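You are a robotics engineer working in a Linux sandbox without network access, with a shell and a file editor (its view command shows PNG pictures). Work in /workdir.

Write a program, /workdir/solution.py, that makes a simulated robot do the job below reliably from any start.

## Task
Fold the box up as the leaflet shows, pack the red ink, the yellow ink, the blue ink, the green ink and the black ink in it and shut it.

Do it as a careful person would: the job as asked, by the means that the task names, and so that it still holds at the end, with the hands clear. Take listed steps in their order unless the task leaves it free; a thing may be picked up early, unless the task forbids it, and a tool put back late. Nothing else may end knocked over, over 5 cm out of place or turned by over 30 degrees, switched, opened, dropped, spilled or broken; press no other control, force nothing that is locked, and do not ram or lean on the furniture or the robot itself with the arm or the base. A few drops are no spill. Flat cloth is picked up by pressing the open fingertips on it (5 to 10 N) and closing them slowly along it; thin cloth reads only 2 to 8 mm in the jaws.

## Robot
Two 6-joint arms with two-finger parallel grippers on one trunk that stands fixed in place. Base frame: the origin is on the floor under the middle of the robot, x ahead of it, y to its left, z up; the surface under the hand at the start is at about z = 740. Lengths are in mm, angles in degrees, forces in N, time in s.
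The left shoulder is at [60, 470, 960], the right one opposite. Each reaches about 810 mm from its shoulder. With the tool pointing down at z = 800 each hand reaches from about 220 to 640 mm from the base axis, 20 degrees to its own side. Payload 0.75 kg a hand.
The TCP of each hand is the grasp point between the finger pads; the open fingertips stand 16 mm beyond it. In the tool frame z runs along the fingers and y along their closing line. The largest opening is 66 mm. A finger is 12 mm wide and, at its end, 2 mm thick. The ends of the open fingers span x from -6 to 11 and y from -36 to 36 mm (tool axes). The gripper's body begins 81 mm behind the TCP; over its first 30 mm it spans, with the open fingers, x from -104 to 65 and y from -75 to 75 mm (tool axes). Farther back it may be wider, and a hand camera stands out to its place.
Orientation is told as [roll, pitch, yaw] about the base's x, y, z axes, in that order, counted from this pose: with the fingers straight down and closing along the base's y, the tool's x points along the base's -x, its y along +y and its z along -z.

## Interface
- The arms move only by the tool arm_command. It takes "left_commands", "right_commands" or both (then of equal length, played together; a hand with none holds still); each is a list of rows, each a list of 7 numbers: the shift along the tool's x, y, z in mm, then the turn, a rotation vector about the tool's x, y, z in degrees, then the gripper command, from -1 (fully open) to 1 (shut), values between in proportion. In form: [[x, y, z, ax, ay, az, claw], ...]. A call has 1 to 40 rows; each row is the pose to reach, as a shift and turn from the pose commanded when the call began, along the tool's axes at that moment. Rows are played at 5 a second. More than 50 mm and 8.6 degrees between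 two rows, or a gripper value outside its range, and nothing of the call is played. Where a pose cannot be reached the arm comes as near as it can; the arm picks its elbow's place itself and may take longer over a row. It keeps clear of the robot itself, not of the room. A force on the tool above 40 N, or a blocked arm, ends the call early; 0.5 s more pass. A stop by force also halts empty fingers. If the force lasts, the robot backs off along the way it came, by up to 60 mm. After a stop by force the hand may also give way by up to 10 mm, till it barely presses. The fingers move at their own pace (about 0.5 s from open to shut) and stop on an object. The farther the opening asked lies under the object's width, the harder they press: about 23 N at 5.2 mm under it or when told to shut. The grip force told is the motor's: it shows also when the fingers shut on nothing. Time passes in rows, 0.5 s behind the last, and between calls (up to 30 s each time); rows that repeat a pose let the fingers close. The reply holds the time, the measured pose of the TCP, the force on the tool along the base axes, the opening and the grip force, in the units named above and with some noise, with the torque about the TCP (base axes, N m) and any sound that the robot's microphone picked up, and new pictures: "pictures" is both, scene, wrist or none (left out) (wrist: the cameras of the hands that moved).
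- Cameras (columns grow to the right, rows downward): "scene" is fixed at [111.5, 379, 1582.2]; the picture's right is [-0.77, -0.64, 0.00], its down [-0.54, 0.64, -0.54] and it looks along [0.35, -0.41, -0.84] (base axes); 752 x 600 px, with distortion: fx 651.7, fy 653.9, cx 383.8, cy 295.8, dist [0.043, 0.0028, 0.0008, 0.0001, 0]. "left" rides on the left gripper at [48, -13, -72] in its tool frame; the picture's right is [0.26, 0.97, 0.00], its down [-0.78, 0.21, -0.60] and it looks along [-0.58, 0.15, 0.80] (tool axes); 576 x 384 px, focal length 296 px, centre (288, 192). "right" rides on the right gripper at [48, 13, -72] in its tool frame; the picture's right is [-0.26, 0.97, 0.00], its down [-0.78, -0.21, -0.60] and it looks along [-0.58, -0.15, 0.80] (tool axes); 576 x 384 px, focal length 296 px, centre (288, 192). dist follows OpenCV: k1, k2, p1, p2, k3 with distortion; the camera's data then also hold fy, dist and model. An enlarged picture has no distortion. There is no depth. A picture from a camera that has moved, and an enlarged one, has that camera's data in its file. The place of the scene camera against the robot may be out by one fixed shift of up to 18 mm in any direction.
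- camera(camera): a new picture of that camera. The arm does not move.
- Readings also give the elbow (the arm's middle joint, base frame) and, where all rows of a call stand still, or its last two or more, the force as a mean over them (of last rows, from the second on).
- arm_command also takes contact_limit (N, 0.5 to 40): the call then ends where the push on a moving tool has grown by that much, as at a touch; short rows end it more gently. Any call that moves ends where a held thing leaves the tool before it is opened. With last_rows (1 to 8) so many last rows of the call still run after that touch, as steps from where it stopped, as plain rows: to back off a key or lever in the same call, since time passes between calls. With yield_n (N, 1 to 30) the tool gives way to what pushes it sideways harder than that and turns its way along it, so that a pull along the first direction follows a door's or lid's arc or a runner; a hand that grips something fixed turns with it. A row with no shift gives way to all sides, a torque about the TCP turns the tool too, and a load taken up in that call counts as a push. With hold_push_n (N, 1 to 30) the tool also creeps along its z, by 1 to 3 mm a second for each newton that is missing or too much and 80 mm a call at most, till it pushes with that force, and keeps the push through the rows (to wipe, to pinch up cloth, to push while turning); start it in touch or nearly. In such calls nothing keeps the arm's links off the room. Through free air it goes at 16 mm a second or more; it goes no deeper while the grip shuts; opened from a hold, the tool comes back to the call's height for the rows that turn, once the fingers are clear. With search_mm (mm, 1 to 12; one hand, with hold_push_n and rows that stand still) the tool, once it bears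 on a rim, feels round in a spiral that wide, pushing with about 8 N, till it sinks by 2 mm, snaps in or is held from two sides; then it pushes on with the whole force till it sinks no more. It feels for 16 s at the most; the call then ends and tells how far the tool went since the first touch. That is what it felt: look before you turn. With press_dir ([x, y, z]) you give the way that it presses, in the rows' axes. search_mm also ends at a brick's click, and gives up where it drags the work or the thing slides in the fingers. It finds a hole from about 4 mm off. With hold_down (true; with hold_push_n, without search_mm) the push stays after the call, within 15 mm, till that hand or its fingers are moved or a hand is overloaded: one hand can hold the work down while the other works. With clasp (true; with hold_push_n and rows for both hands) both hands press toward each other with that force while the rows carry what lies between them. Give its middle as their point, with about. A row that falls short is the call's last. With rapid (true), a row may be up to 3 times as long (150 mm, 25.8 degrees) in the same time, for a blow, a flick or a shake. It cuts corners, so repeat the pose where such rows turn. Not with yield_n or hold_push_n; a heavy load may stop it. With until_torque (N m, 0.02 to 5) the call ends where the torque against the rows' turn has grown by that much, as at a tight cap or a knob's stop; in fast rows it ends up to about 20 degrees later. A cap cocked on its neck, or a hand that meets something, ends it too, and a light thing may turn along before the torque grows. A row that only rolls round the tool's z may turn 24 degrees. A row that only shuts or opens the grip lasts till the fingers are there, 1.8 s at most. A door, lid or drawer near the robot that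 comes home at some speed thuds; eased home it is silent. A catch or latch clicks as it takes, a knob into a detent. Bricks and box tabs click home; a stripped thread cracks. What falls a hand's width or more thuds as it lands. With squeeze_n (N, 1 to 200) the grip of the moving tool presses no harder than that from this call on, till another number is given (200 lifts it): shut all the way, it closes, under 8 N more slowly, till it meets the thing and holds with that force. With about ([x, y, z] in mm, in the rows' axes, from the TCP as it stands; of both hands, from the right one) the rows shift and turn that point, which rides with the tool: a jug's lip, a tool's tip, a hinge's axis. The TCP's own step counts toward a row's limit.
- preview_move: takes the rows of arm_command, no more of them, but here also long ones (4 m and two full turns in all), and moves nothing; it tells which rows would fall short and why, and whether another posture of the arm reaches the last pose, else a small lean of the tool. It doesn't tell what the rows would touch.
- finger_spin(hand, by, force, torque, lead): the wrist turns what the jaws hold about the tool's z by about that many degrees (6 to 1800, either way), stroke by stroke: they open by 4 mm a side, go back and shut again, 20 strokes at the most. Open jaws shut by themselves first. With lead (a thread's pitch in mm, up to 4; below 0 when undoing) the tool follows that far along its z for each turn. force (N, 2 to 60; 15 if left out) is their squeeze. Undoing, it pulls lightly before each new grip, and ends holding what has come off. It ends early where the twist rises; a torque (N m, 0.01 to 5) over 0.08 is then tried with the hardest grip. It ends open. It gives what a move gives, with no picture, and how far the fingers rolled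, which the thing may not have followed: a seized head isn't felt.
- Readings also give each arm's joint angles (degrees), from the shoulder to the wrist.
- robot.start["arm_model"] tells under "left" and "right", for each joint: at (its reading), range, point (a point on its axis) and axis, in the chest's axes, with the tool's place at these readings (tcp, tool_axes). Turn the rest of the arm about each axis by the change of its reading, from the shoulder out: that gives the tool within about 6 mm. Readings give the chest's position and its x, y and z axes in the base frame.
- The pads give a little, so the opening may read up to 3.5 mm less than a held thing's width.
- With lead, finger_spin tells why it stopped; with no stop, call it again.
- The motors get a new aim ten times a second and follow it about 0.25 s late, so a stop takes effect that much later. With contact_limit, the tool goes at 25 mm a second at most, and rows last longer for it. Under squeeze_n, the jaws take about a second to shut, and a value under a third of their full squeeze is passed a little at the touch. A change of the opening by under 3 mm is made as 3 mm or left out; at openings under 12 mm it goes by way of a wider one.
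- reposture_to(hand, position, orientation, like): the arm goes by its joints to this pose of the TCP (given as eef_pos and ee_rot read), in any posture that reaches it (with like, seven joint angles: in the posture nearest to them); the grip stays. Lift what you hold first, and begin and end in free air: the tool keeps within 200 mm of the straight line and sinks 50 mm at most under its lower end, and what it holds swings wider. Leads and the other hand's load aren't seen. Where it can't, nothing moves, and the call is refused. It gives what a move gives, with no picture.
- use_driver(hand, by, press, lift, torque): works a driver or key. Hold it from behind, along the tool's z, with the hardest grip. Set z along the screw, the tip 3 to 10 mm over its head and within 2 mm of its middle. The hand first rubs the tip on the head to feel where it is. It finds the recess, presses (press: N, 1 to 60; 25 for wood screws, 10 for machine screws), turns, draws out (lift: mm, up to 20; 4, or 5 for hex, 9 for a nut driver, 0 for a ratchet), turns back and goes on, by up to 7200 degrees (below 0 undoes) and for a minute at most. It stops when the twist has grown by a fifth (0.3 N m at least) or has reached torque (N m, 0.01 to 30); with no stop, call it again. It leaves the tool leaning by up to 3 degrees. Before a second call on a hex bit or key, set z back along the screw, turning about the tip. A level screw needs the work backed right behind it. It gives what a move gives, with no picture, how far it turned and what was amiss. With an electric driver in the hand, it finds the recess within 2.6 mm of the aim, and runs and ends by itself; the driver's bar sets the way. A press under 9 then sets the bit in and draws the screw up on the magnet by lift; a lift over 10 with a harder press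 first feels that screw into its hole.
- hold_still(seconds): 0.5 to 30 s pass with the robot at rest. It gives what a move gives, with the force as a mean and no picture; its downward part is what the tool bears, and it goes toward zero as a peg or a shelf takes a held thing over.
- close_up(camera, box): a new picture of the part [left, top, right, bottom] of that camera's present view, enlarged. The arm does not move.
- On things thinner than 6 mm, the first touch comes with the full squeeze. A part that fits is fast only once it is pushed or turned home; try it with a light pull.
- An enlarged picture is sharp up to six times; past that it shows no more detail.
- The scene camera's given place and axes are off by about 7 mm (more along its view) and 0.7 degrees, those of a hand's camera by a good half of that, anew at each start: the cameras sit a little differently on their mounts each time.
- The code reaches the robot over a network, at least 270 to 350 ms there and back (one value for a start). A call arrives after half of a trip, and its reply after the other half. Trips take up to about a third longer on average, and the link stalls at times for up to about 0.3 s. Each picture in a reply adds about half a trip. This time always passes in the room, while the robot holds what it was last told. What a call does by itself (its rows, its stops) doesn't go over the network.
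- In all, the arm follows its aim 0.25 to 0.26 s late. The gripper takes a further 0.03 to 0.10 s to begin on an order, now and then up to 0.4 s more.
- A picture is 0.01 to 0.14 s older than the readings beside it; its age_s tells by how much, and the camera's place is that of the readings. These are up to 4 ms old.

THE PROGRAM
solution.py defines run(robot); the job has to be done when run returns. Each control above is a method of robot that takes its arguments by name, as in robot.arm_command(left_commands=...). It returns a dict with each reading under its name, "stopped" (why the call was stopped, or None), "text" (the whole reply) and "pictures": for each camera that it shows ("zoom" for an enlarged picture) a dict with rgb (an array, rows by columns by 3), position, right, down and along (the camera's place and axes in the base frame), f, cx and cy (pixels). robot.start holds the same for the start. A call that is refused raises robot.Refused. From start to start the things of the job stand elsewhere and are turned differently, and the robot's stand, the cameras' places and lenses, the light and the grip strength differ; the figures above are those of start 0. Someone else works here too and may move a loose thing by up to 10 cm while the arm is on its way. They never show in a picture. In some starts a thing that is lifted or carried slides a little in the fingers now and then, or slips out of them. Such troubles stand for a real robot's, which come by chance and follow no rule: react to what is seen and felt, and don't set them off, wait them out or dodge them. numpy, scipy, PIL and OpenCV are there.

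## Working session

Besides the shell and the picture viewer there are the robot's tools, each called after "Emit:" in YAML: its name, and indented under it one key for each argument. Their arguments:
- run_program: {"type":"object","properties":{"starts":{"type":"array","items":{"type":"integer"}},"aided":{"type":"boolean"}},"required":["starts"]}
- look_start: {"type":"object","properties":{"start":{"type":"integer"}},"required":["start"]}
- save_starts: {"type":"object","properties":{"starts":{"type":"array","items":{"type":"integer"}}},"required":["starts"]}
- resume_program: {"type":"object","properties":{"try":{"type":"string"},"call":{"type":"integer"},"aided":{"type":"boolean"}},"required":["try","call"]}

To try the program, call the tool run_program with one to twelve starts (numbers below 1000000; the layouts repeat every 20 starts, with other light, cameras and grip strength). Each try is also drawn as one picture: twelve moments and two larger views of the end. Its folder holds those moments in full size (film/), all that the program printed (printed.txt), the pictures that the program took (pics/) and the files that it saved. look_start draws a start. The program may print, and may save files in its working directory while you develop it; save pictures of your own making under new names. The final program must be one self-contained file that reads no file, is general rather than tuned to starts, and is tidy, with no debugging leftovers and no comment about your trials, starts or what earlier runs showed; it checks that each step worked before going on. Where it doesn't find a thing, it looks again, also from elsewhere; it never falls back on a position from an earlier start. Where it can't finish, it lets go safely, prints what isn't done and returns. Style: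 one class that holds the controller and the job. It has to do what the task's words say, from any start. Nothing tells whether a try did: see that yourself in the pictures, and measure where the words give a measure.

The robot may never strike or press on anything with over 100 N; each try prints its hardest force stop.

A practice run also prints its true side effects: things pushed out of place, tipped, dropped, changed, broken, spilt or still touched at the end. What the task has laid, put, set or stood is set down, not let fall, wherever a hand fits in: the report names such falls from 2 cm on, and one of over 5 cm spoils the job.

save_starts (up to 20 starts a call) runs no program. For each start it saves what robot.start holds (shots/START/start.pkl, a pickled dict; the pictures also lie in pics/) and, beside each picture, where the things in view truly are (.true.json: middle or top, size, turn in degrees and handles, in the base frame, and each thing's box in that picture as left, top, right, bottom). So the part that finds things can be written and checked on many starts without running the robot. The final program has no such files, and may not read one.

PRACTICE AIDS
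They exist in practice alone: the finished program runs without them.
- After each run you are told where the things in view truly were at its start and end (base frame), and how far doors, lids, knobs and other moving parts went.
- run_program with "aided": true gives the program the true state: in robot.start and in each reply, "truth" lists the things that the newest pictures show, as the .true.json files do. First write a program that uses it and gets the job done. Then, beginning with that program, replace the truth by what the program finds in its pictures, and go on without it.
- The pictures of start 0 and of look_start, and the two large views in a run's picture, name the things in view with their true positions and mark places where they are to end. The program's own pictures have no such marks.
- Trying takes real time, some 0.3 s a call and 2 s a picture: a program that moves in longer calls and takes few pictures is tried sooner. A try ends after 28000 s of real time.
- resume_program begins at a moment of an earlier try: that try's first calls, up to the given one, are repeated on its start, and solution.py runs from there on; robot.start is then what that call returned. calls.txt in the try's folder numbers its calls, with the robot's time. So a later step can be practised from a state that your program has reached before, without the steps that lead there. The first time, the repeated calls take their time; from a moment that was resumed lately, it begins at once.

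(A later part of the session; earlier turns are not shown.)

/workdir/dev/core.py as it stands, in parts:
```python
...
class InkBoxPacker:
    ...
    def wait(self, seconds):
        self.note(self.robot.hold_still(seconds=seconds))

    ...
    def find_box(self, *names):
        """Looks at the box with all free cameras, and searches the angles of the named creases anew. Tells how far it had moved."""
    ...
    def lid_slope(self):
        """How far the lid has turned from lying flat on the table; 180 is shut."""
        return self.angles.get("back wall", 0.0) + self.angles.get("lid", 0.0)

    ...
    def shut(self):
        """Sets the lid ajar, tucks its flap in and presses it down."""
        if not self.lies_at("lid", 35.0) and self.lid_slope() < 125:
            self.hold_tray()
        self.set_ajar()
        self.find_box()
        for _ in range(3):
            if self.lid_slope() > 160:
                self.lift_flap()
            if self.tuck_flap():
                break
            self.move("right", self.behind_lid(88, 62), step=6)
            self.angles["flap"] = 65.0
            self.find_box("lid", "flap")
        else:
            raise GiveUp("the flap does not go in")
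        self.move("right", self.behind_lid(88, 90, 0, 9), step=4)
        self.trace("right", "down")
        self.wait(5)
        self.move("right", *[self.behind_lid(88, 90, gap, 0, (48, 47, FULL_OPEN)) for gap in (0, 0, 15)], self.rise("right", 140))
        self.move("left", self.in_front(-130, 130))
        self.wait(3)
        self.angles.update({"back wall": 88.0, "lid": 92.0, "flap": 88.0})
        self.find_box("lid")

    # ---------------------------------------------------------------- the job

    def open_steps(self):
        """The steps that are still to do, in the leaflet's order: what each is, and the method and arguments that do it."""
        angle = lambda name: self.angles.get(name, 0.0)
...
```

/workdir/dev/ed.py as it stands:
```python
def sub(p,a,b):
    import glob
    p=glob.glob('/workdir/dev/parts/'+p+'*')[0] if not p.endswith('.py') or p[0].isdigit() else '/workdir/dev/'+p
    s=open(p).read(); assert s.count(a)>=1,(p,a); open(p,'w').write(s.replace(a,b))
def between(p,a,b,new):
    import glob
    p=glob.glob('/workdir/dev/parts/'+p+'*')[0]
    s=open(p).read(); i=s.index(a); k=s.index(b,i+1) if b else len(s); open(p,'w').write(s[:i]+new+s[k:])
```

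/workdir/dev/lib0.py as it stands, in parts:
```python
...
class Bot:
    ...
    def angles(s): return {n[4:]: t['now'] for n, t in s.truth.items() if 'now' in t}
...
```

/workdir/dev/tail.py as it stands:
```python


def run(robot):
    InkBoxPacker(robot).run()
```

Emit:
resume_program:
  try: "047_start0"
  call: 628
  aided: true

```text
start 0: the program ran to its end; ended at 1365 s after 75 calls; force stops 0; side effects: none; picture: runs/051_start0/film.png
truly, at the start (base frame, mm): box middle [421.0, -100.0, 741.0], turned 155.0 degrees; red ink middle [296.0, 247.0, 750.0], turned -162.0 degrees; box inside top [421.0, -102.0, 743.0], turned 155.0 degrees; yellow ink middle [378.0, 156.0, 750.0], turned 130.0 degrees; blue ink middle [463.0, 159.0, 750.0], turned -46.0 degrees; green ink middle [456.0, 235.0, 750.0], turned 123.0 degrees; black ink middle [619.0, 200.0, 750.0], turned -156.0 degrees; box right side middle [317.0, -50.0, 741.0], turned to 0.0 degrees (shut 90.0, open 0.0); box right back ear middle [276.0, -137.0, 741.0], turned to 0.0 degrees (shut 90.0, open 0.0); box right front ear middle [359.0, 37.0, 741.0], turned to -0.0 degrees (shut 90.0, open 0.0); box back wall middle [380.0, -187.0, 741.0], turned to -0.0 degrees (shut 90.0, open 0.0); box right lid wing middle [245.0, -226.0, 741.0], turned to 0.0 degrees (shut 90.0, open 0.0); box front wall middle [463.0, -14.0, 741.0], turned to -0.0 degrees (shut 90.0, open 0.0); box lid middle [341.0, -268.0, 741.0], turned to -0.0 degrees (shut 90.0, open 0.0); box wall top middle [474.0, 11.0, 741.0], turned to -0.0 degrees (shut 90.0, open 0.0); box inner wall middle [486.0, 35.0, 741.0], turned to -0.0 degrees (shut 90.0, open 0.0)
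truly, at the end (base frame, mm): box middle [377.0, -62.0, 741.0], turned -178.0 degrees; box back wall middle [380.0, -135.0, 766.0], turned to 87.5 degrees (shut 90.0, open 0.0); box right back ear middle [315.0, -133.0, 766.0], turned to 89.6 degrees (shut 90.0, open 0.0); box lid middle [378.0, -69.0, 786.0], turned to 95.3 degrees (shut 90.0, open 0.0); box right lid wing middle [290.0, -70.0, 768.0], turned to 87.8 degrees (shut 90.0, open 0.0); box right side middle [286.0, -65.0, 766.0], turned to 89.7 degrees (shut 90.0, open 0.0)
truly, parts that move: box right side turns from 90 (shut) to 0 (open) degrees: 0 at the start, 0 to 89.7 on the way, 89.7 at the end; box right back ear turns from 90 (shut) to 0 (open) degrees: 0 at the start, 0 to 93.3 on the way, 89.6 at the end; box right front ear turns from 90 (shut) to 0 (open) degrees: -0 at the start, -0 to 89.7 on the way, 89.6 at the end; box back wall turns from 90 (shut) to 0 (open) degrees: -0 at the start, -0 to 90.6 on the way, 87.5 at the end; box right lid wing turns from 90 (shut) to 0 (open) degrees: 0 at the start, 0 to 87.8 on the way, 87.8 at the end; box front wall turns from 90 (shut) to 0 (open) degrees: -0 at the start, -0 to 90.2 on the way, 89.6 at the end; box lid turns from 90 (shut) to 0 (open) degrees: -0 at the start, -0 to 95.3 on the way, 95.3 at the end; box wall top turns from 90 (shut) to 0 (open) degrees: -0 at the start, -0 to 78.2 on the way, 77.2 at the end
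   637 see q0.96 (367 -79 181)  e(0 -1 -1)  | ns=89 nbe=84 nfe=90 bw=26 nW=86 fw=90 wt=78 iw=101 flap=72 fW=87 fbe=84 fs=89 ffe=90
   640 up [  2  84 100] F [6 4 4] bw=89 lid=6 d(-0 1 1) op60/0
   641 ajar [ 0 52 52] F [6 4 6] nbe=90 lid=62 fbe=90 d(-0 2 1) op64/1
   645 see q0.94 (368 -80 181)  e(-1 -1 -1)  | 
   647 forced [ 1 49 34] F [ 9 10 17] lid=85 flap=41 d(-0 0 1) op64/2
   650 released [  1  56 139] F [-1 -1 -6] nbe=87 bw=61 lid=57 flap=54 fbe=87 d(-2 -9 0) 
   654 VISION q0.75 (369 -71 181) lid:31 e(0 0 -0) bw+21 lid-26 flap+25 | 
== 654 t1277 shut the lid
   665 VISION q0.90 (369 -70 181)  e(1 -1 -0) nbe+25 fbe+29 | bw=52 lid=52
   668 up [ 1 75 60] F [7 5 7] nbe=93 bw=73 lid=58 fbe=95 d(-1 -1 1) op36/0
   669 ajar [ 2 54 51] F [6 4 5] nbe=89 bw=84 lid=70 fbe=89 d(-1 0 1) op63/1
   673 VISION q0.87 (370 -69 181)  e(-1 -2 -1) nbe+22 fbe+26 | 
   674 at flap [ -1 -80  95] F [ 6 -7  2]  d(0 2 1) op50/0
   675 bent [ -1 -55  69] F [  6 -11   5] flap=109 d(-1 2 1) op50/0
   676 tuck 70 [ -1 -55  66] F [  7 -10   4] lid=75 flap=111 d(-1 2 1) op50/0
   677 tuck 79 [ -2 -58  55] F [-1 -1  2] lid=82 d(-1 2 1) op50/0
   678 off [  -2 -105   86] F [-5  7 -6] flap=92 d(-1 1 1) op50/0
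   682 VISION q0.95 (370 -68 181) flap:86 e(-0 -1 -1) nbe+23 nW-11 flap-7 fbe+26 | 
   683 down [ 2 49 29] F [ 7  7 13] bw=88 lid=95 flap=85 d(-1 0 1) op63/2
   691 VISION q0.91 (371 -67 181) lid:96 e(-0 -0 -1) nbe+23 fbe+26 | 
END t1365 703
```

```bash
cd /workdir/dev; python - <<'EOF'
from ed import *
sub('75','''        self.angles.update({"back wall": 88.0, "lid": 92.0, "flap": 88.0})
        self.find_box("lid")
''','''        self.angles.update({"back wall": 88.0, "lid": 92.0, "flap": 88.0})
        self.find_box("lid")
        if self.lid_slope() < 160:
            self.wait(5)
            self.angles.update({"back wall": 52.0, "lid": 52.0, "flap": 60.0})
            self.find_box("back wall", "lid")
''')
EOF
python build.py dev; ./dall | grep '^#' | cut -c1-200
```

```text
# 0 time 1125 [] [' green left -0.5 [456. 235. 747.] [407.2 -53.8 750. ] [ 0.3 -0.2 -0.9]', ' black left 0.0 [619. 200. 747.] [366.  -81.1 750. ] [ 0.3 -0.1 -0.9]']
# 2 time 1151 [] [' green left -0.5 [444. 155. 747.] [407.2 -53.8 750. ] [ 0.3 -0.2 -0.9]']
# 4 time 1140 [] [' black left 0.0 [390.  72. 747.] [366.  -81.1 750. ] [ 0.2 -0.3 -0.9]']
# 6 time 1131 [] [' black left 0.0 [572. 141. 747.] [366.  -81.1 750. ] [ 0.3 -0.2 -0.9]']
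# 8 time 1141 [] [' green left -0.5 [540.  88. 747.] [407.2 -53.8 750. ] [ 0.3 -0.2 -0.9]', ' black left 0.0 [483. 190. 747.] [366.  -81.1 750. ] [ 0.3 -0.2 -0.9]']
# 10 time 1159 [] [' black left 0.0 [516. 154. 747.] [366.  -81.1 750. ] [ 0.3 -0.2 -0.9]']
# 12 time 1142 [] [' green left -0.5 [289. 195. 747.] [407.2 -53.8 750. ] [ 0.1 -0.3 -0.9]', ' black left 0.0 [390. 164. 747.] [366.  -81.1 750. ] [ 0.3 -0.2 -0.9]']
# 14 time 1169 [] [' green left -0.5 [593. 135. 747.] [407.2 -53.8 750. ] [ 0.3 -0.2 -0.9]', ' black right 3.7 [333.  57. 747.] [366.  -81.1 750. ] [ 0.1  0.2 -1. ]']
# 16 time 1181 [] [' blue right 2.5 [560.   2. 747.] [322.8 -53.8 750. ] [ 0.4  0.3 -0.9]', ' black left 0.0 [349. 105. 747.] [366.  -81.1 750. ] [ 0.2 -0.3 -0.9]']
# 18 time 1158 [] [' green left -0.5 [410. 166. 747.] [407.2 -53.8 750. ] [ 0.3 -0.2 -0.9]', ' black right 3.7 [319.  94. 747.] [366.  -81.1 750. ] [ 0.1  0.2 -1. ]']
# 1 time 1145 [] [' red left -0.2 [642. 124. 747.] [ 322.8 -108.3  750. ] [ 0.5 -0.3 -0.8', ' green right 2.2 [318. 143. 747.] [407.2 -53.8 750. ] [ 0.2  0.5 -0.9]', ' black left 0.0 [478. 125. 747.] 
# 3 time 1140 [] [' green right 0.2 [492.  45. 747.] [407.2 -53.8 750. ] [ 0.1  0.5 -0.9]', ' black left 0.0 [607. 144. 747.] [366.  -81.1 750. ] [ 0.3 -0.2 -0.9]']
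# 5 time 1179 [] [' green right 2.3 [360. 119. 747.] [407.2 -53.8 750. ] [ 0.2  0.4 -0.9]', ' black left 0.0 [519.  68. 747.] [366.  -81.1 750. ] [ 0.3 -0.2 -0.9]']
# 7 time 1130 [] [' green left -1.6 [654.  96. 747.] [407.2 -53.8 750. ] [ 0.5 -0.3 -0.8]', ' black right 3.7 [309.  82. 747.] [366.  -81.1 750. ] [ 0.1  0.2 -1. ]']
# 9 time 1163 [] [' green right 2.3 [392. 104. 747.] [407.2 -53.8 750. ] [ 0.3  0.4 -0.9]', ' black left 0.0 [520.  98. 747.] [366.  -81.1 750. ] [ 0.3 -0.2 -0.9]']
# 11 time 1113 [] [' green left -0.5 [403. 196. 747.] [407.2 -53.8 750. ] [ 0.3 -0.2 -0.9]', ' black left 0.0 [490. 200. 747.] [366.  -81.1 750. ] [ 0.3 -0.2 -0.9]']
# 13 time 1168 [] [' green right -2.4 [601. -33. 747.] [407.2 -53.8 750. ] [ 0.4  0.4 -0.8', ' black right 3.7 [347.  57. 747.] [366.  -81.1 750. ] [ 0.1  0.2 -1. ]']
# 15 time 1193 [] [' black left 0.0 [440.  46. 747.] [366.  -81.1 750. ] [ 0.2 -0.3 -0.9]']
# 17 time 1186 [] [' black left -0.3 [568.   2. 747.] [366.  -81.1 750. ] [ 0.4 -0.3 -0.9]']
# 19 time 1214 [] [' green right 2.3 [300. 179. 747.] [407.2 -53.8 750. ] [ 0.2  0.5 -0.9]', ' black left -0.3 [558.   2. 747.] [366.  -81.1 750. ] [ 0.4 -0.3 -0.9]']
```

Emit:
run_program:
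  starts: [1,2,3,4,6,7,8,9,10,14,15,16]
  aided: true

```text
start 1: the program ran to its end; ended at 1470 s after 729 calls; force stops 0; side effects: red ink was let fall 2 cm into its place; picture: runs/052_start1/film.png
truly, at the start (base frame, mm): box middle [423.0, -106.0, 741.0], turned 172.0 degrees; red ink middle [642.0, 124.0, 750.0], turned 53.0 degrees; box inside top [423.0, -108.0, 743.0], turned 172.0 degrees; yellow ink middle [303.0, 217.0, 750.0], turned -44.0 degrees; blue ink middle [568.0, 130.0, 750.0], turned -56.0 degrees; green ink middle [318.0, 143.0, 750.0], turned 23.0 degrees; black ink middle [478.0, 125.0, 750.0], turned 89.0 degrees; box inner wall middle [444.0, 42.0, 741.0], turned to 0.0 degrees (shut 90.0, open 0.0); box wall top middle [440.0, 16.0, 741.0], turned to -0.0 degrees (shut 90.0, open 0.0); box right front ear middle [322.0, 6.0, 741.0], turned to -0.0 degrees (shut 90.0, open 0.0); box front wall middle [436.0, -12.0, 741.0], turned to -0.0 degrees (shut 90.0, open 0.0); box right side middle [308.0, -90.0, 741.0], turned to 0.0 degrees (shut 90.0, open 0.0); box right back ear middle [295.0, -185.0, 741.0], turned to 0.0 degrees (shut 90.0, open 0.0); box left front ear middle [551.0, -26.0, 741.0], turned to -0.0 degrees (shut 90.0, open 0.0); box back wall middle [410.0, -201.0, 741.0], turned to -0.0 degrees (shut 90.0, open 0.0); box right lid wing middle [293.0, -279.0, 741.0], turned to 0.0 degrees (shut 90.0, open 0.0)
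truly, at the end (base frame, mm): box middle [300.0, -192.0, 754.0], turned -166.0 degrees; red ink middle [377.0, -105.0, 750.0], turned 22.0 degrees; box inside top [301.0, -194.0, 755.0], turned -166.0 degrees; yellow ink middle [303.0, 217.0, 750.0], turned -44.0 degrees; blue ink middle [568.0, 130.0, 750.0], turned -56.0 degrees; green ink middle [318.0, 143.0, 750.0], turned 23.0 degrees; black ink middle [478.0, 125.0, 750.0], turned 89.0 degrees; box lid flap middle [362.0, -435.0, 796.0], turned to 71.8 degrees (shut 90.0, open 0.0); box right lid wing middle [259.0, -391.0, 782.0], turned to 84.2 degrees (shut 90.0, open 0.0); box lid middle [345.0, -369.0, 764.0], turned to -1.3 degrees (shut 90.0, open 0.0); box left lid wing middle [430.0, -347.0, 782.0], turned to 88.3 degrees (shut 90.0, open 0.0); box right back ear middle [256.0, -280.0, 765.0], turned to 84.0 degrees (shut 90.0, open 0.0); box back wall middle [323.0, -283.0, 746.0], turned to 22.3 degrees (shut 90.0, open 0.0); box wall top middle [286.0, -135.0, 814.0], turned to 80.9 degrees (shut 90.0, open 0.0); box left back ear middle [382.0, -248.0, 766.0], turned to 83.8 degrees (shut 90.0, open 0.0); box front wall middle [284.0, -128.0, 791.0], turned to 89.5 degrees (shut 90.0, open 0.0)
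truly, parts that move: box inner wall turns from 90 (shut) to 0 (open) degrees: 0 at the start, -1.1 to 108.3 on the way, 98.1 at the end; box wall top turns from 90 (shut) to 0 (open) degrees: -0 at the start, -1.4 to 94.4 on the way, 80.9 at the end; box right front ear turns from 90 (shut) to 0 (open) degrees: -0 at the start, -4.8 to 141.9 on the way, 89.6 at the end; box front wall turns from 90 (shut) to 0 (open) degrees: -0 at the start, -0.1 to 93.2 on the way, 89.5 at the end; box right side turns from 90 (shut) to 0 (open) degrees: 0 at the start, 0 to 136.9 on the way, 90.3 at the end; box right back ear turns from 90 (shut) to 0 (open) degrees: 0 at the start, -4.8 to 142.7 on the way, 84 at the end; box left front ear turns from 90 (shut) to 0 (open) degrees: -0 at the start, -4.1 to 145.6 on the way, 89.6 at the end; box back wall turns from 90 (shut) to 0 (open) degrees: -0 at the start, -0.7 to 44.2 on the way, 22.3 at the end
66 -79 180) bw:45 e(2 1 1)  | nbe=85 bw=44 lid=1
== 619 t1211 fold the near wing in
   624 see q0.88 (367 -79 180)  e(1 1 1)  | 
   626 gripped [105 177 107] F [0 0 5]  d(-2 1 -1) op2/32
   627 top [ 74 174 111] F [12  6  1] nW=140 lid=-16 flap=-14 d(-5 -1 1) op5/34
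   633 see q0.96 (370 -79 180) bw:44 nW:83 e(1 0 0)  | nW=84 flap=-2
== 633 t1252 fold the far wing in
   638 see q0.96 (370 -79 180)  e(1 0 0)  | 
   640 gripped [-111  189   90] F [5 2 4] lid=-7 d(-1 -0 -0) op2/33
   641 top [-66 156 126] F [-11  -1  -2] flap=-33 fW=147 d(-2 -1 1) op3/32
   647 see q0.89 (369 -78 181) bw:43 fW:87 e(1 1 1) flap+12 | bw=40 lid=-11 flap=-12 fW=88
== 647 t1295 fold the flap
   652 see q0.94 (369 -78 181)  e(2 1 1) flap+12 | 
   654 gripped [ -6 235 123] F [-1  4  6] lid=-2 flap=-1 d(-2 -1 -1) op2/33
   655 top [ -6 233  57] F [4 9 4] flap=123 d(-1 0 -1) op2/33
   661 see q0.97 (369 -80 180) bw:29 flap:74 e(1 1 0) bw-11 | flap=72
== 661 t1333 pack the red ink
   671 see q0.84 (369 -82 180)  e(0 3 0)  | bw=27
   671 carry red left -0.7 [643.2 132.2 747. ] [ 326.5 -110.7  750. ] [ 0.4 -0.3 -0.9]
   675 inks red[643 133]e6
   677 took [-275 -212    6] F [11 -5  3]  d(-0 -3 -0) op41/33
   688 inks red[380 -98]e2
   688 packed red [53.9 12.4  0. ]
== 688 t1383 pack the red ink
   692 VISION q0.67 (297 -161 204)  e(-3 6 -1) bw+9 lid-20 | bw=22 tilt 12
   692 carry red right 5.9 [380.4 -98.3 750. ] [ 269.2 -203.4  750. ] [ 0.  0. -1.]
   698 inks yellow[302 223]e5 blue[572 139]e6 green[319 148]e3 black[481 134]e5
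   699 inks yellow[301 222]e5 blue[569 137]e4 green[318 147]e3 black[479 131]e3
   705 inks red[ 381 -100]e1 yellow[301 222]e5 blue[569 137]e4 green[318 147]e3 black[479 131]e3
   705 carry red right 5.9 [ 381.4 -100.2  747. ] [ 269.2 -203.4  750. ] [ 0.  0. -1.]
   710 inks yellow[302 225]e6 blue[573 142]e8 green[319 150]e4 black[482 136]e7
   711 inks yellow[301 222]e5 blue[569 137]e4 green[318 147]e3 black[479 131]e3
   717 inks red[ 381 -100]e1 yellow[301 222]e5 blue[569 137]e4 green[318 147]e3 black[479 131]e3
   717 carry red right 5.9 [ 381.4 -100.2  747. ] [ 269.2 -203.4  750. ] [ 0.  0. -1.]
   722 inks yellow[302 224]e5 blue[572 140]e7 green[319 149]e4 black[481 135]e6
   723 inks yellow[301 221]e5 blue[569 137]e4 green[318 147]e3 black[479 131]e3
   729 inks red[ 382 -100]e2 yellow[301 222]e5 blue[569 137]e4 green[318 147]e3 black[479 131]e3
Trying to pack the red ink: the red ink is not where it was seen
== 729 t1469 find the box again
END t1469 729

start 2: the program ran to its end; ended at 1584 s after 822 calls; force stops 0; side effects: none; picture: runs/052_start2/film.png
truly, at the start (base frame, mm): box middle [392.0, -171.0, 741.0], turned 162.0 degrees; red ink middle [358.0, 139.0, 750.0], turned 42.0 degrees; box inside top [391.0, -173.0, 743.0], turned 162.0 degrees; yellow ink middle [516.0, 154.0, 750.0], turned -8.0 degrees; blue ink middle [479.0, 48.0, 750.0], turned -102.0 degrees; green ink middle [444.0, 155.0, 750.0], turned -45.0 degrees; black ink middle [304.0, 40.0, 750.0], turned 70.0 degrees; box right side middle [282.0, -135.0, 741.0], turned to 0.0 degrees (shut 90.0, open 0.0); box right front ear middle [313.0, -42.0, 741.0], turned to -0.0 degrees (shut 90.0, open 0.0); box front wall middle [422.0, -80.0, 741.0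], turned to -0.0 degrees (shut 90.0, open 0.0); box wall top middle [431.0, -54.0, 741.0], turned to -0.0 degrees (shut 90.0, open 0.0); box inner wall middle [439.0, -29.0, 741.0], turned to -0.0 degrees (shut 90.0, open 0.0); box right back ear middle [252.0, -225.0, 741.0], turned to 0.0 degrees (shut 90.0, open 0.0); box back wall middle [362.0, -262.0, 741.0], turned to -0.0 degrees (shut 90.0, open 0.0); box left side middle [502.0, -208.0, 741.0], turned to 0.0 degrees (shut 90.0, open 0.0); box left front ear middle [532.0, -115.0, 741.0], turned to -0.0 degrees (shut 90.0, open 0.0)
truly, at the end (base frame, mm): box middle [371.0, -71.0, 741.0], turned -178.0 degrees; box inside top [371.0, -73.0, 743.0], turned -178.0 degrees; box back wall middle [374.0, -144.0, 766.0], turned to 87.6 degrees (shut 90.0, open 0.0); box right back ear middle [309.0, -142.0, 766.0], turned to 89.6 degrees (shut 90.0, open 0.0); box lid middle [372.0, -78.0, 786.0], turned to 95.3 degrees (shut 90.0, open 0.0); box right lid wing middle [284.0, -79.0, 768.0], turned to 87.8 degrees (shut 90.0, open 0.0); box right side middle [280.0, -74.0, 766.0], turned to 89.7 degrees (shut 90.0, open 0.0)
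truly, parts that move: box right side turns from 90 (shut) to 0 (open) degrees: 0 at the start, 0 to 137.4 on the way, 89.7 at the end; box right front ear turns from 90 (shut) to 0 (open) degrees: -0 at the start, -5.8 to 142 on the way, 89.6 at the end; box front wall turns from 90 (shut) to 0 (open) degrees: -0 at the start, -0.3 to 93.4 on the way, 89.5 at the end; box wall top turns from 90 (shut) to 0 (open) degrees: -0 at the start, -1.3 to 97.5 on the way, 82 at the end; box inner wall turns from 90 (shut) to 0 (open) degrees: -0 at the start, -0.9 to 108.2 on the way, 97.1 at the end; box right back ear turns from 90 (shut) to 0 (open) degrees: 0 at the start, -5.8 to 144.2 on the way, 89.6 at the end; box back wall turns from 90 (shut) to 0 (open) degrees: -0 at the start, -0.7 to 90.5 on the way, 87.6 at the end; box left side turns from 90 (shut) to 0 (open) degrees: 0 at the start, 0 to 137 on the way, 89.7 at the end
 -79 181)  e(1 -1 -0)  | bw=27
   672 carry red left 8.2 [355.3 140.1 747. ] [ 324.8 -107.4  750. ] [ 0.2 -0.3 -0.9]
   676 inks red[355 139]e1 blue[476  48]e1 black[294  96]e1
   678 took [   8 -217    8] F [ 2 -2  4]  d(-1 1 0) op41/24
   689 inks red[ 325 -108]e1
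   689 packed red [-0.3 -0.4  0. ]
== 689 t1349 pack the yellow ink
   692 see q0.91 (367 -81 181)  e(1 2 -0)  | 
   692 carry yellow left 7.8 [512.2 153.2 747. ] [ 409.8 -108.3  750. ] [ 0.5 -0.2 -0.9]
   697 inks yellow[513 155]e2 blue[476  49]e2
   699 took [-150 -231    6] F [ 7 -4  3]  d(-1 -2 0) op41/24
   710 inks yellow[ 411 -109]e0
   710 packed yellow [ 1.  -0.4  0. ]
== 710 t1384 pack the blue ink
   713 see q0.94 (366 -79 181)  e(2 -1 -0)  | 
   713 carry blue left 6.2 [475.7  49.1 747. ] [323.5 -53.  750. ] [ 0.1 -0.1 -1. ]
   718 inks blue[476  49]e2
   720 took [-111 -125    6] F [ 3 -3  4]  d(-2 1 0) op41/24
   731 inks red[ 325 -108]e1 blue[323 -53]e0
   731 packed blue [-0.8 -0.2  0. ]
== 731 t1416 pack the green ink
   734 see q0.88 (367 -80 181)  e(1 1 -0)  | 
   734 carry green left -0.3 [441.2 154.  747. ] [408.7 -53.  750. ] [ 0.3 -0.2 -0.9]
   739 inks green[441 155]e1
   741 took [ -79 -232    7] F [-1  2  7]  d(-1 -1 0) op41/24
   752 inks red[ 326 -105]e0 yellow[ 412 -105]e0 green[408 -52]e1
   752 packed green [-0.2  1.5  0. ]
== 752 t1449 pack the black ink
   755 see q0.88 (368 -77 182)  e(1 1 0)  | 
   755 carry black right 3.6 [293.9  95.6 747. ] [368.6 -77.9 750. ] [ 0.1  0.2 -1. ]
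   761 inks black[297  97]e3
   763 took [  66 -175    5] F [ 5 12  4]  d(-1 -1 -0) op41/24
   774 inks red[ 329 -105]e3 yellow[ 415 -105]e3 green[411 -51]e3 black[371 -77]e2
   774 packed black [1.9 0.8 0. ]
== 774 t1491 shut the lid
   784 see q0.95 (368 -74 182)  e(1 -2 -0)  | 
   787 up [ 1 86 99] F [6 4 3] bw=88 lid=7 d(-1 2 0) op58/0
   788 ajar [ 1 52 53] F [5 5 7] lid=62 fbe=90 d(-1 1 0) op62/1
   792 see q0.90 (369 -76 182)  e(-1 1 0)  | nbe=90
   793 at flap [ -1 -73  94] F [ 6 -7  4]  d(1 -1 -0) op50/0
   794 bent [ -1 -51  74] F [  6 -11   4] flap=119 lid=66 d(1 -1 -0) op50/0
   795 tuck 70 [ -2 -51  68] F [ 3 -5  4] bw=86 lid=74 d(1 -1 -0) op50/0
   796 tuck 79 [ -2 -57  56] F [-2 -1  4] flap=115 lid=81 d(1 0 -0) op50/0
   797 off [  -1 -104   86] F [-6  7 -7] flap=92 d(1 -1 -0) op50/0
   801 see q0.93 (369 -74 182) flap:96 e(-1 -2 0)  | 
   802 down [ 0 49 28] F [ 6  4 11] flap=84 lid=96 d(1 2 -0) op64/22
   810 see q0.89 (368 -70 182) lid:99 e(1 -2 0)  | 
END t1584 822

start 3: the program ran to its end; ended at 981 s after 518 calls; force stops 0; side effects: inkbox inner is still touched; picture: runs/052_start3/film.png
truly, at the start (base frame, mm): box middle [431.0, -184.0, 741.0], turned -163.0 degrees; red ink middle [371.0, 74.0, 750.0], turned 139.0 degrees; box inside top [432.0, -186.0, 743.0], turned -163.0 degrees; yellow ink middle [386.0, 175.0, 750.0], turned -137.0 degrees; blue ink middle [466.0, 150.0, 750.0], turned -139.0 degrees; green ink middle [492.0, 45.0, 750.0], turned -49.0 degrees; black ink middle [607.0, 144.0, 750.0], turned 89.0 degrees; box right side middle [321.0, -218.0, 741.0], turned to 0.0 degrees (shut 90.0, open 0.0); box right front ear middle [292.0, -124.0, 741.0], turned to -0.0 degrees (shut 90.0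, open 0.0); box front wall middle [403.0, -92.0, 741.0], turned to -0.0 degrees (shut 90.0, open 0.0); box wall top middle [395.0, -66.0, 741.0], turned to -0.0 degrees (shut 90.0, open 0.0); box right back ear middle [349.0, -309.0, 741.0], turned to 0.0 degrees (shut 90.0, open 0.0); box inner wall middle [387.0, -40.0, 741.0], turned to 0.0 degrees (shut 90.0, open 0.0); box back wall middle [459.0, -276.0, 741.0], turned to -0.0 degrees (shut 90.0, open 0.0); box left side middle [542.0, -150.0, 741.0], turned to 0.0 degrees (shut 90.0, open 0.0); box left front ear middle [513.0, -57.0, 741.0], turned to -0.0 degrees (shut 90.0, open 0.0)
truly, at the end (base frame, mm): box middle [367.0, -196.0, 742.0], turned -179.0 degrees; red ink middle [371.0, 74.0, 750.0], turned 139.0 degrees; box inside top [367.0, -198.0, 743.0], turned -179.0 degrees; yellow ink middle [386.0, 175.0, 750.0], turned -137.0 degrees; blue ink middle [466.0, 150.0, 750.0], turned -139.0 degrees; green ink middle [494.0, 50.0, 750.0], turned -49.0 degrees; black ink middle [607.0, 144.0, 750.0], turned 89.0 degrees; box inner wall middle [364.0, -46.0, 741.0], turned to 0.2 degrees (shut 90.0, open 0.0); box wall top middle [364.0, -73.0, 741.0], turned to -0.1 degrees (shut 90.0, open 0.0); box front wall middle [365.0, -100.0, 741.0], turned to -0.1 degrees (shut 90.0, open 0.0); box left front ear middle [461.0, -97.0, 765.0], turned to -0.7 degrees (shut 90.0, open 0.0); box right front ear middle [301.0, -125.0, 768.0], turned to 82.6 degrees (shut 90.0, open 0.0); box left side middle [462.0, -194.0, 765.0], turned to 80.2 degrees (shut 90.0, open 0.0); box right side middle [273.0, -198.0, 766.0], turned to 84.8 degrees (shut 90.0, open 0.0); box left back ear middle [464.0, -289.0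, 765.0], turned to -0.7 degrees (shut 90.0, open 0.0); box right back ear middle [301.0, -268.0, 768.0], turned to 83.7 degrees (shut 90.0, open 0.0)
truly, parts that move: box right side turns from 90 (shut) to 0 (open) degrees: 0 at the start, 0 to 142.5 on the way, 84.8 at the end; box right front ear turns from 90 (shut) to 0 (open) degrees: -0 at the start, -17.8 to 140.9 on the way, 82.6 at the end; box front wall turns from 90 (shut) to 0 (open) degrees: -0 at the start, -0.3 to 0.8 on the way, -0.1 at the end; box wall top turns from 90 (shut) to 0 (open) degrees: -0 at the start, -0.6 to -0 on the way, -0.1 at the end; box right back ear turns from 90 (shut) to 0 (open) degrees: 0 at the start, -17.8 to 142.4 on the way, 83.7 at the end; box inner wall turns from 90 (shut) to 0 (open) degrees: 0 at the start, -0.2 to 0.7 on the way, 0.2 at the end; box back wall turns from 90 (shut) to 0 (open) degrees: -0 at the start, -0.8 to 0.1 on the way, 0 at the end; box left side turns from 90 (shut) to 0 (open) degrees: 0 at the start, 0 to 137 on the way, 80.2 at the end
08 see q0.90 (424 -180 180)  e(2 1 -1)  | 
   315 see q0.79 (425 -180 180)  e(0 1 -1)  | 
   323 see q0.90 (426 -182 180)  e(0 -0 -1)  | 
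   324 down [58 -2  5] F [ 8  4 26]  d(-0 0 1) 
   325 in [52  0  5] F [21  9  5]  d(-1 0 1) 
   326 pried [49  0 22] F [14  4 -8] ns=21 d(-2 -1 2) 
   328 popped [ 61 -10   7] F [-1 -3  4] ns=7 d(-3 -1 3) 
   329 under [52 -7  5] F [14  6  4]  d(-3 -1 3) 
   330 top [-10  -3  21] F [13  5 16] ns=137 nfe=-3 nbe=-3 d(-6 -3 5) 
   336 see q0.96 (432 -180 185) ns:83 e(0 1 -0)  | ns=85
== 336 t623 fold the near back ear in
   345 see q0.92 (432 -179 185)  e(0 -0 -0)  | 
   353 see q0.93 (433 -182 184)  e(0 1 -1)  | 
   355 ear [76 24 20] F [-1  1  4] ns=67 nbe=141 d(-0 -1 1) op34/0
   361 see q0.87 (432 -181 184) nbe:83 ns:68 e(1 -1 -1)  | nbe=84
== 361 t674 fold the near front ear in
   367 see q0.87 (434 -181 184)  e(-1 -1 -1)  | 
   369 ear [ 74 -24  21] F [ -7 -10  -3] ns=71 nfe=140 d(1 1 1) op34/1
   375 see q0.92 (434 -182 184) nfe:83 ns:72 e(-1 -0 -1)  | nfe=83
== 375 t708 straighten the near side
   379 nudged [63 -1 42] F [14  7  5] ns=92 d(-0 0 1) 
   384 see q0.97 (434 -182 185) ns:85 e(0 -0 -0)  | ns=85
== 384 t725 fold the far front ear in
   393 see q0.92 (433 -183 185)  e(1 1 -0)  | 
   401 see q0.94 (436 -185 184)  e(0 -2 -1)  | 
   414 see q0.89 (360 -207 182)  e(2 -1 -0)  | 
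   421 see q0.90 (361 -207 182)  e(1 -1 -0)  | 
Trying to fold the far front ear in: the right hand cannot reach [469. -97. 812.]
== 425 t795 find the box again
   443 see q0.83 (361 -204 181) ns:85 nfe:82 nbe:81 fs:80 e(2 -0 -1)  | 
   445 inks red[373  72]e3 green[497  45]e3 black[610 139]e4
== 445 t830 fold the far front ear in
   452 see q0.90 (361 -203 181)  e(1 -1 -1)  | 
Trying to fold the far front ear in: the right hand cannot reach [470. -93. 812.]
== 456 t857 find the box again
   474 see q0.84 (362 -201 181) ns:85 nfe:82 nbe:82 fs:80 e(1 0 -1)  | 
   476 inks red[373  72]e3 green[498  44]e5 black[610 139]e4
== 476 t892 fold the far front ear in
   483 see q0.91 (363 -201 181)  e(1 -0 -1)  | 
Trying to fold the far front ear in: the right hand cannot reach [472. -91. 812.]
== 487 t919 find the box again
   505 see q0.84 (364 -198 180) ns:85 nfe:82 nbe:83 fs:80 e(2 0 -1)  | 
   507 inks red[373  72]e3 black[610 139]e4
== 507 t954 fold the far front ear in
   514 see q0.91 (364 -198 181)  e(1 -0 -0)  | 
Trying to fold the far front ear in: the right hand cannot reach [474. -89. 812.]
== 518 t981 find the box again
END t981 518

start 4: the program ran to its end; ended at 1820 s after 989 calls; force stops 4, the hardest at 47 N; side effects: none; picture: runs/052_start4/film.png
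truly, at the start (base frame, mm): box middle [429.0, -182.0, 741.0], turned 179.0 degrees; red ink middle [392.0, 164.0, 750.0], turned 130.0 degrees; box inside top [429.0, -184.0, 743.0], turned 179.0 degrees; yellow ink middle [282.0, 188.0, 750.0], turned 66.0 degrees; blue ink middle [524.0, 110.0, 750.0], turned -58.0 degrees; green ink middle [303.0, 55.0, 750.0], turned 103.0 degrees; black ink middle [390.0, 72.0, 750.0], turned -116.0 degrees; box right side middle [314.0, -181.0, 741.0], turned to 0.0 degrees (shut 90.0, open 0.0); box right front ear middle [315.0, -83.0, 741.0], turned to -0.0 degrees (shut 90.0, open 0.0); box front wall middle [430.0, -86.0, 741.0], turned to -0.0 degrees (shut 90.0, open 0.0); box wall top middle [431.0, -59.0, 741.0], turned to -0.0 degrees (shut 90.0, open 0.0); box right back ear middle [313.0, -276.0, 741.0], turned to 0.0 degrees (shut 90.0, open 0.0); box inner wall middle [431.0, -32.0, 741.0], turned to 0.0 degrees (shut 90.0, open 0.0); box back wall middle [428.0, -278.0, 741.0], turned to -0.0 degrees (shut 90.0, open 0.0); box left side middle [545.0, -183.0, 741.0], turned to 0.0 degrees (shut 90.0, open 0.0); box left front ear middle [546.0, -86.0, 741.0], turned to -0.0 degrees (shut 90.0, open 0.0)
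truly, at the end (base frame, mm): box middle [360.0, -159.0, 741.0], turned -176.0 degrees; red ink middle [392.0, 164.0, 750.0], turned 130.0 degrees; box inside top [360.0, -161.0, 743.0], turned -176.0 degrees; yellow ink middle [282.0, 188.0, 750.0], turned 66.0 degrees; blue ink middle [524.0, 110.0, 750.0], turned -58.0 degrees; green ink middle [303.0, 55.0, 750.0], turned 103.0 degrees; black ink middle [390.0, 72.0, 750.0], turned -116.0 degrees; box lid flap middle [377.0, -431.0, 742.0], turned to 0.1 degrees (shut 90.0, open 0.0); box lid middle [371.0, -345.0, 741.0], turned to -0.0 degrees (shut 90.0, open 0.0); box right lid wing middle [267.0, -354.0, 742.0], turned to 0.5 degrees (shut 90.0, open 0.0); box right back ear middle [294.0, -235.0, 771.0], turned to 81.7 degrees (shut 90.0, open 0.0); box left lid wing middle [477.0, -341.0, 742.0], turned to 0.7 degrees (shut 90.0, open 0.0); box back wall middle [366.0, -254.0, 741.0], turned to 0.0 degrees (shut 90.0, open 0.0); box left back ear middle [433.0, -226.0, 769.0], turned to 83.4 degrees (shut 90.0, open 0.0); box right side middle [263.0, -165.0, 765.0], turned to 77.7 degrees (shut 90.0, open 0.0); box left side middle [455.0, -153.0, 765.0], turned to 81.2 degrees (shut 90.0, open 0.0)
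truly, parts that move: box right side turns from 90 (shut) to 0 (open) degrees: 0 at the start, 0 to 131.5 on the way, 77.7 at the end; box right front ear turns from 90 (shut) to 0 (open) degrees: -0 at the start, -0.2 to 143 on the way, 84.3 at the end; box front wall turns from 90 (shut) to 0 (open) degrees: -0 at the start, -0.3 to 97.9 on the way, 26.1 at the end; box wall top turns from 90 (shut) to 0 (open) degrees: -0 at the start, -1 to 66.2 on the way, 37 at the end; box right back ear turns from 90 (shut) to 0 (open) degrees: 0 at the start, 0 to 141 on the way, 81.7 at the end; box inner wall turns from 90 (shut) to 0 (open) degrees: 0 at the start, -0.7 to 135.4 on the way, 79.3 at the end; box back wall turns from 90 (shut) to 0 (open) degrees: -0 at the start, -1.7 to 0.7 on the way, 0 at the end; box left side turns from 90 (shut) to 0 (open) degrees: 0 at the start, 0 to 136.7 on the way, 81.2 at the end
he tool passed its limit at 44 N (the readings are from after the ']
   891 pinched [ 49 -79  50] F [ 2 -6  4] fw=47 iw=78 d(-8 23 -0) op3/0
   ! 892 ['stopped in row 2 (left hand): the force on the tool passed its limit at 44 N (the readings are from after the ']
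   896 pinched [ 48 -83  49] F [  6 -13   2] fw=42 wt=44 d(-7 29 -0) op3/0
   ! 897 ['stopped in row 2 (left hand): the force on the tool passed its limit at 47 N (the readings are from after the ']
   901 pinched [ 49 -93  45] F [ 1 -3  3] ns=88 nfe=83 fw=32 iw=82 fs=88 d(-7 36 -0) op3/0
   903 wiped 10 [  48 -106    8] F [-2  3  9] ns=78 fw=1 wt=56 iw=127 fs=82 d(-7 34 1) op2/0
   905 wiped 16 [  48 -106    7] F [-1  3 18]  d(-7 34 1) op3/0
   907 wiped 22 [  48 -106    7] F [-4  8 26] wt=47 iw=135 d(-7 34 1) op3/1
   919 VISION q0.90 (356 -160 184) fw:13 wt:80 iw:38 e(2 -4 0) wt+43 iw-41 ffe-23 | fw=15 wt=37 iw=79
== 919 t1672 raise the front wall
   926 VISION q0.82 (358 -164 184)  e(1 -0 0) wt+40 iw-42 ffe-23 | 
   934 VISION q0.96 (357 -159 184)  e(1 -2 -0) wt+35 iw-37 ffe-23 | 
   935 down [108  -2  10] F [6 4 4]  d(-1 2 0) 
   936 in [88  3 27] F [ 5  2 -1] fw=20 d(-1 2 0) 
   937 pried [70  6 81] F [-14  -7  -2]  d(-1 1 0) 
   939 popped [105  -2  25] F [5 3 1]  d(-1 1 0) 
   940 under [90 -2 25] F [12  6  2] fw=25 d(-1 1 0) 
   941 top [ -1   1 112] F [14  7  0]  d(-1 1 0) 
   947 VISION q0.92 (357 -159 184) fw:19 e(1 -1 0) fw-6 wt+29 iw-32 ffe-23 | 
== 947 t1736 raise the front wall
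   953 VISION q0.88 (358 -160 184)  e(-0 1 0) wt+29 iw-30 ffe-24 | 
   954 down [107  -2  10] F [9 4 6] fw=21 iw=83 d(0 -1 -0) 
   955 under [89 -2 26] F [10  4  2] fw=26 iw=80 d(0 -1 -0) 
   956 top [ -4   1 115] F [14  8  0]  d(0 -1 -0) 
   962 VISION q0.92 (357 -158 184) fw:22 e(1 -1 0) nfe-11 wt+23 iw-24 ffe-23 | 
== 962 t1766 raise the front wall
   968 VISION q0.87 (358 -159 184)  e(0 0 0) nfe-12 wt+22 iw-22 ffe-24 | 
   969 down [106  -2   8] F [13  6  4] fw=19 wt=42 iw=88 d(-0 -0 -0) 
   970 under [90 -1 23] F [10  5  3] fw=28 wt=38 iw=83 d(-0 -0 -0) 
   971 top [ -3   1 111] F [13  7  0] iw=79 d(-0 -0 -0) 
   977 VISION q0.92 (357 -158 184) fw:23 e(1 -1 0) nfe-13 wt+17 iw-18 ffe-24 | 
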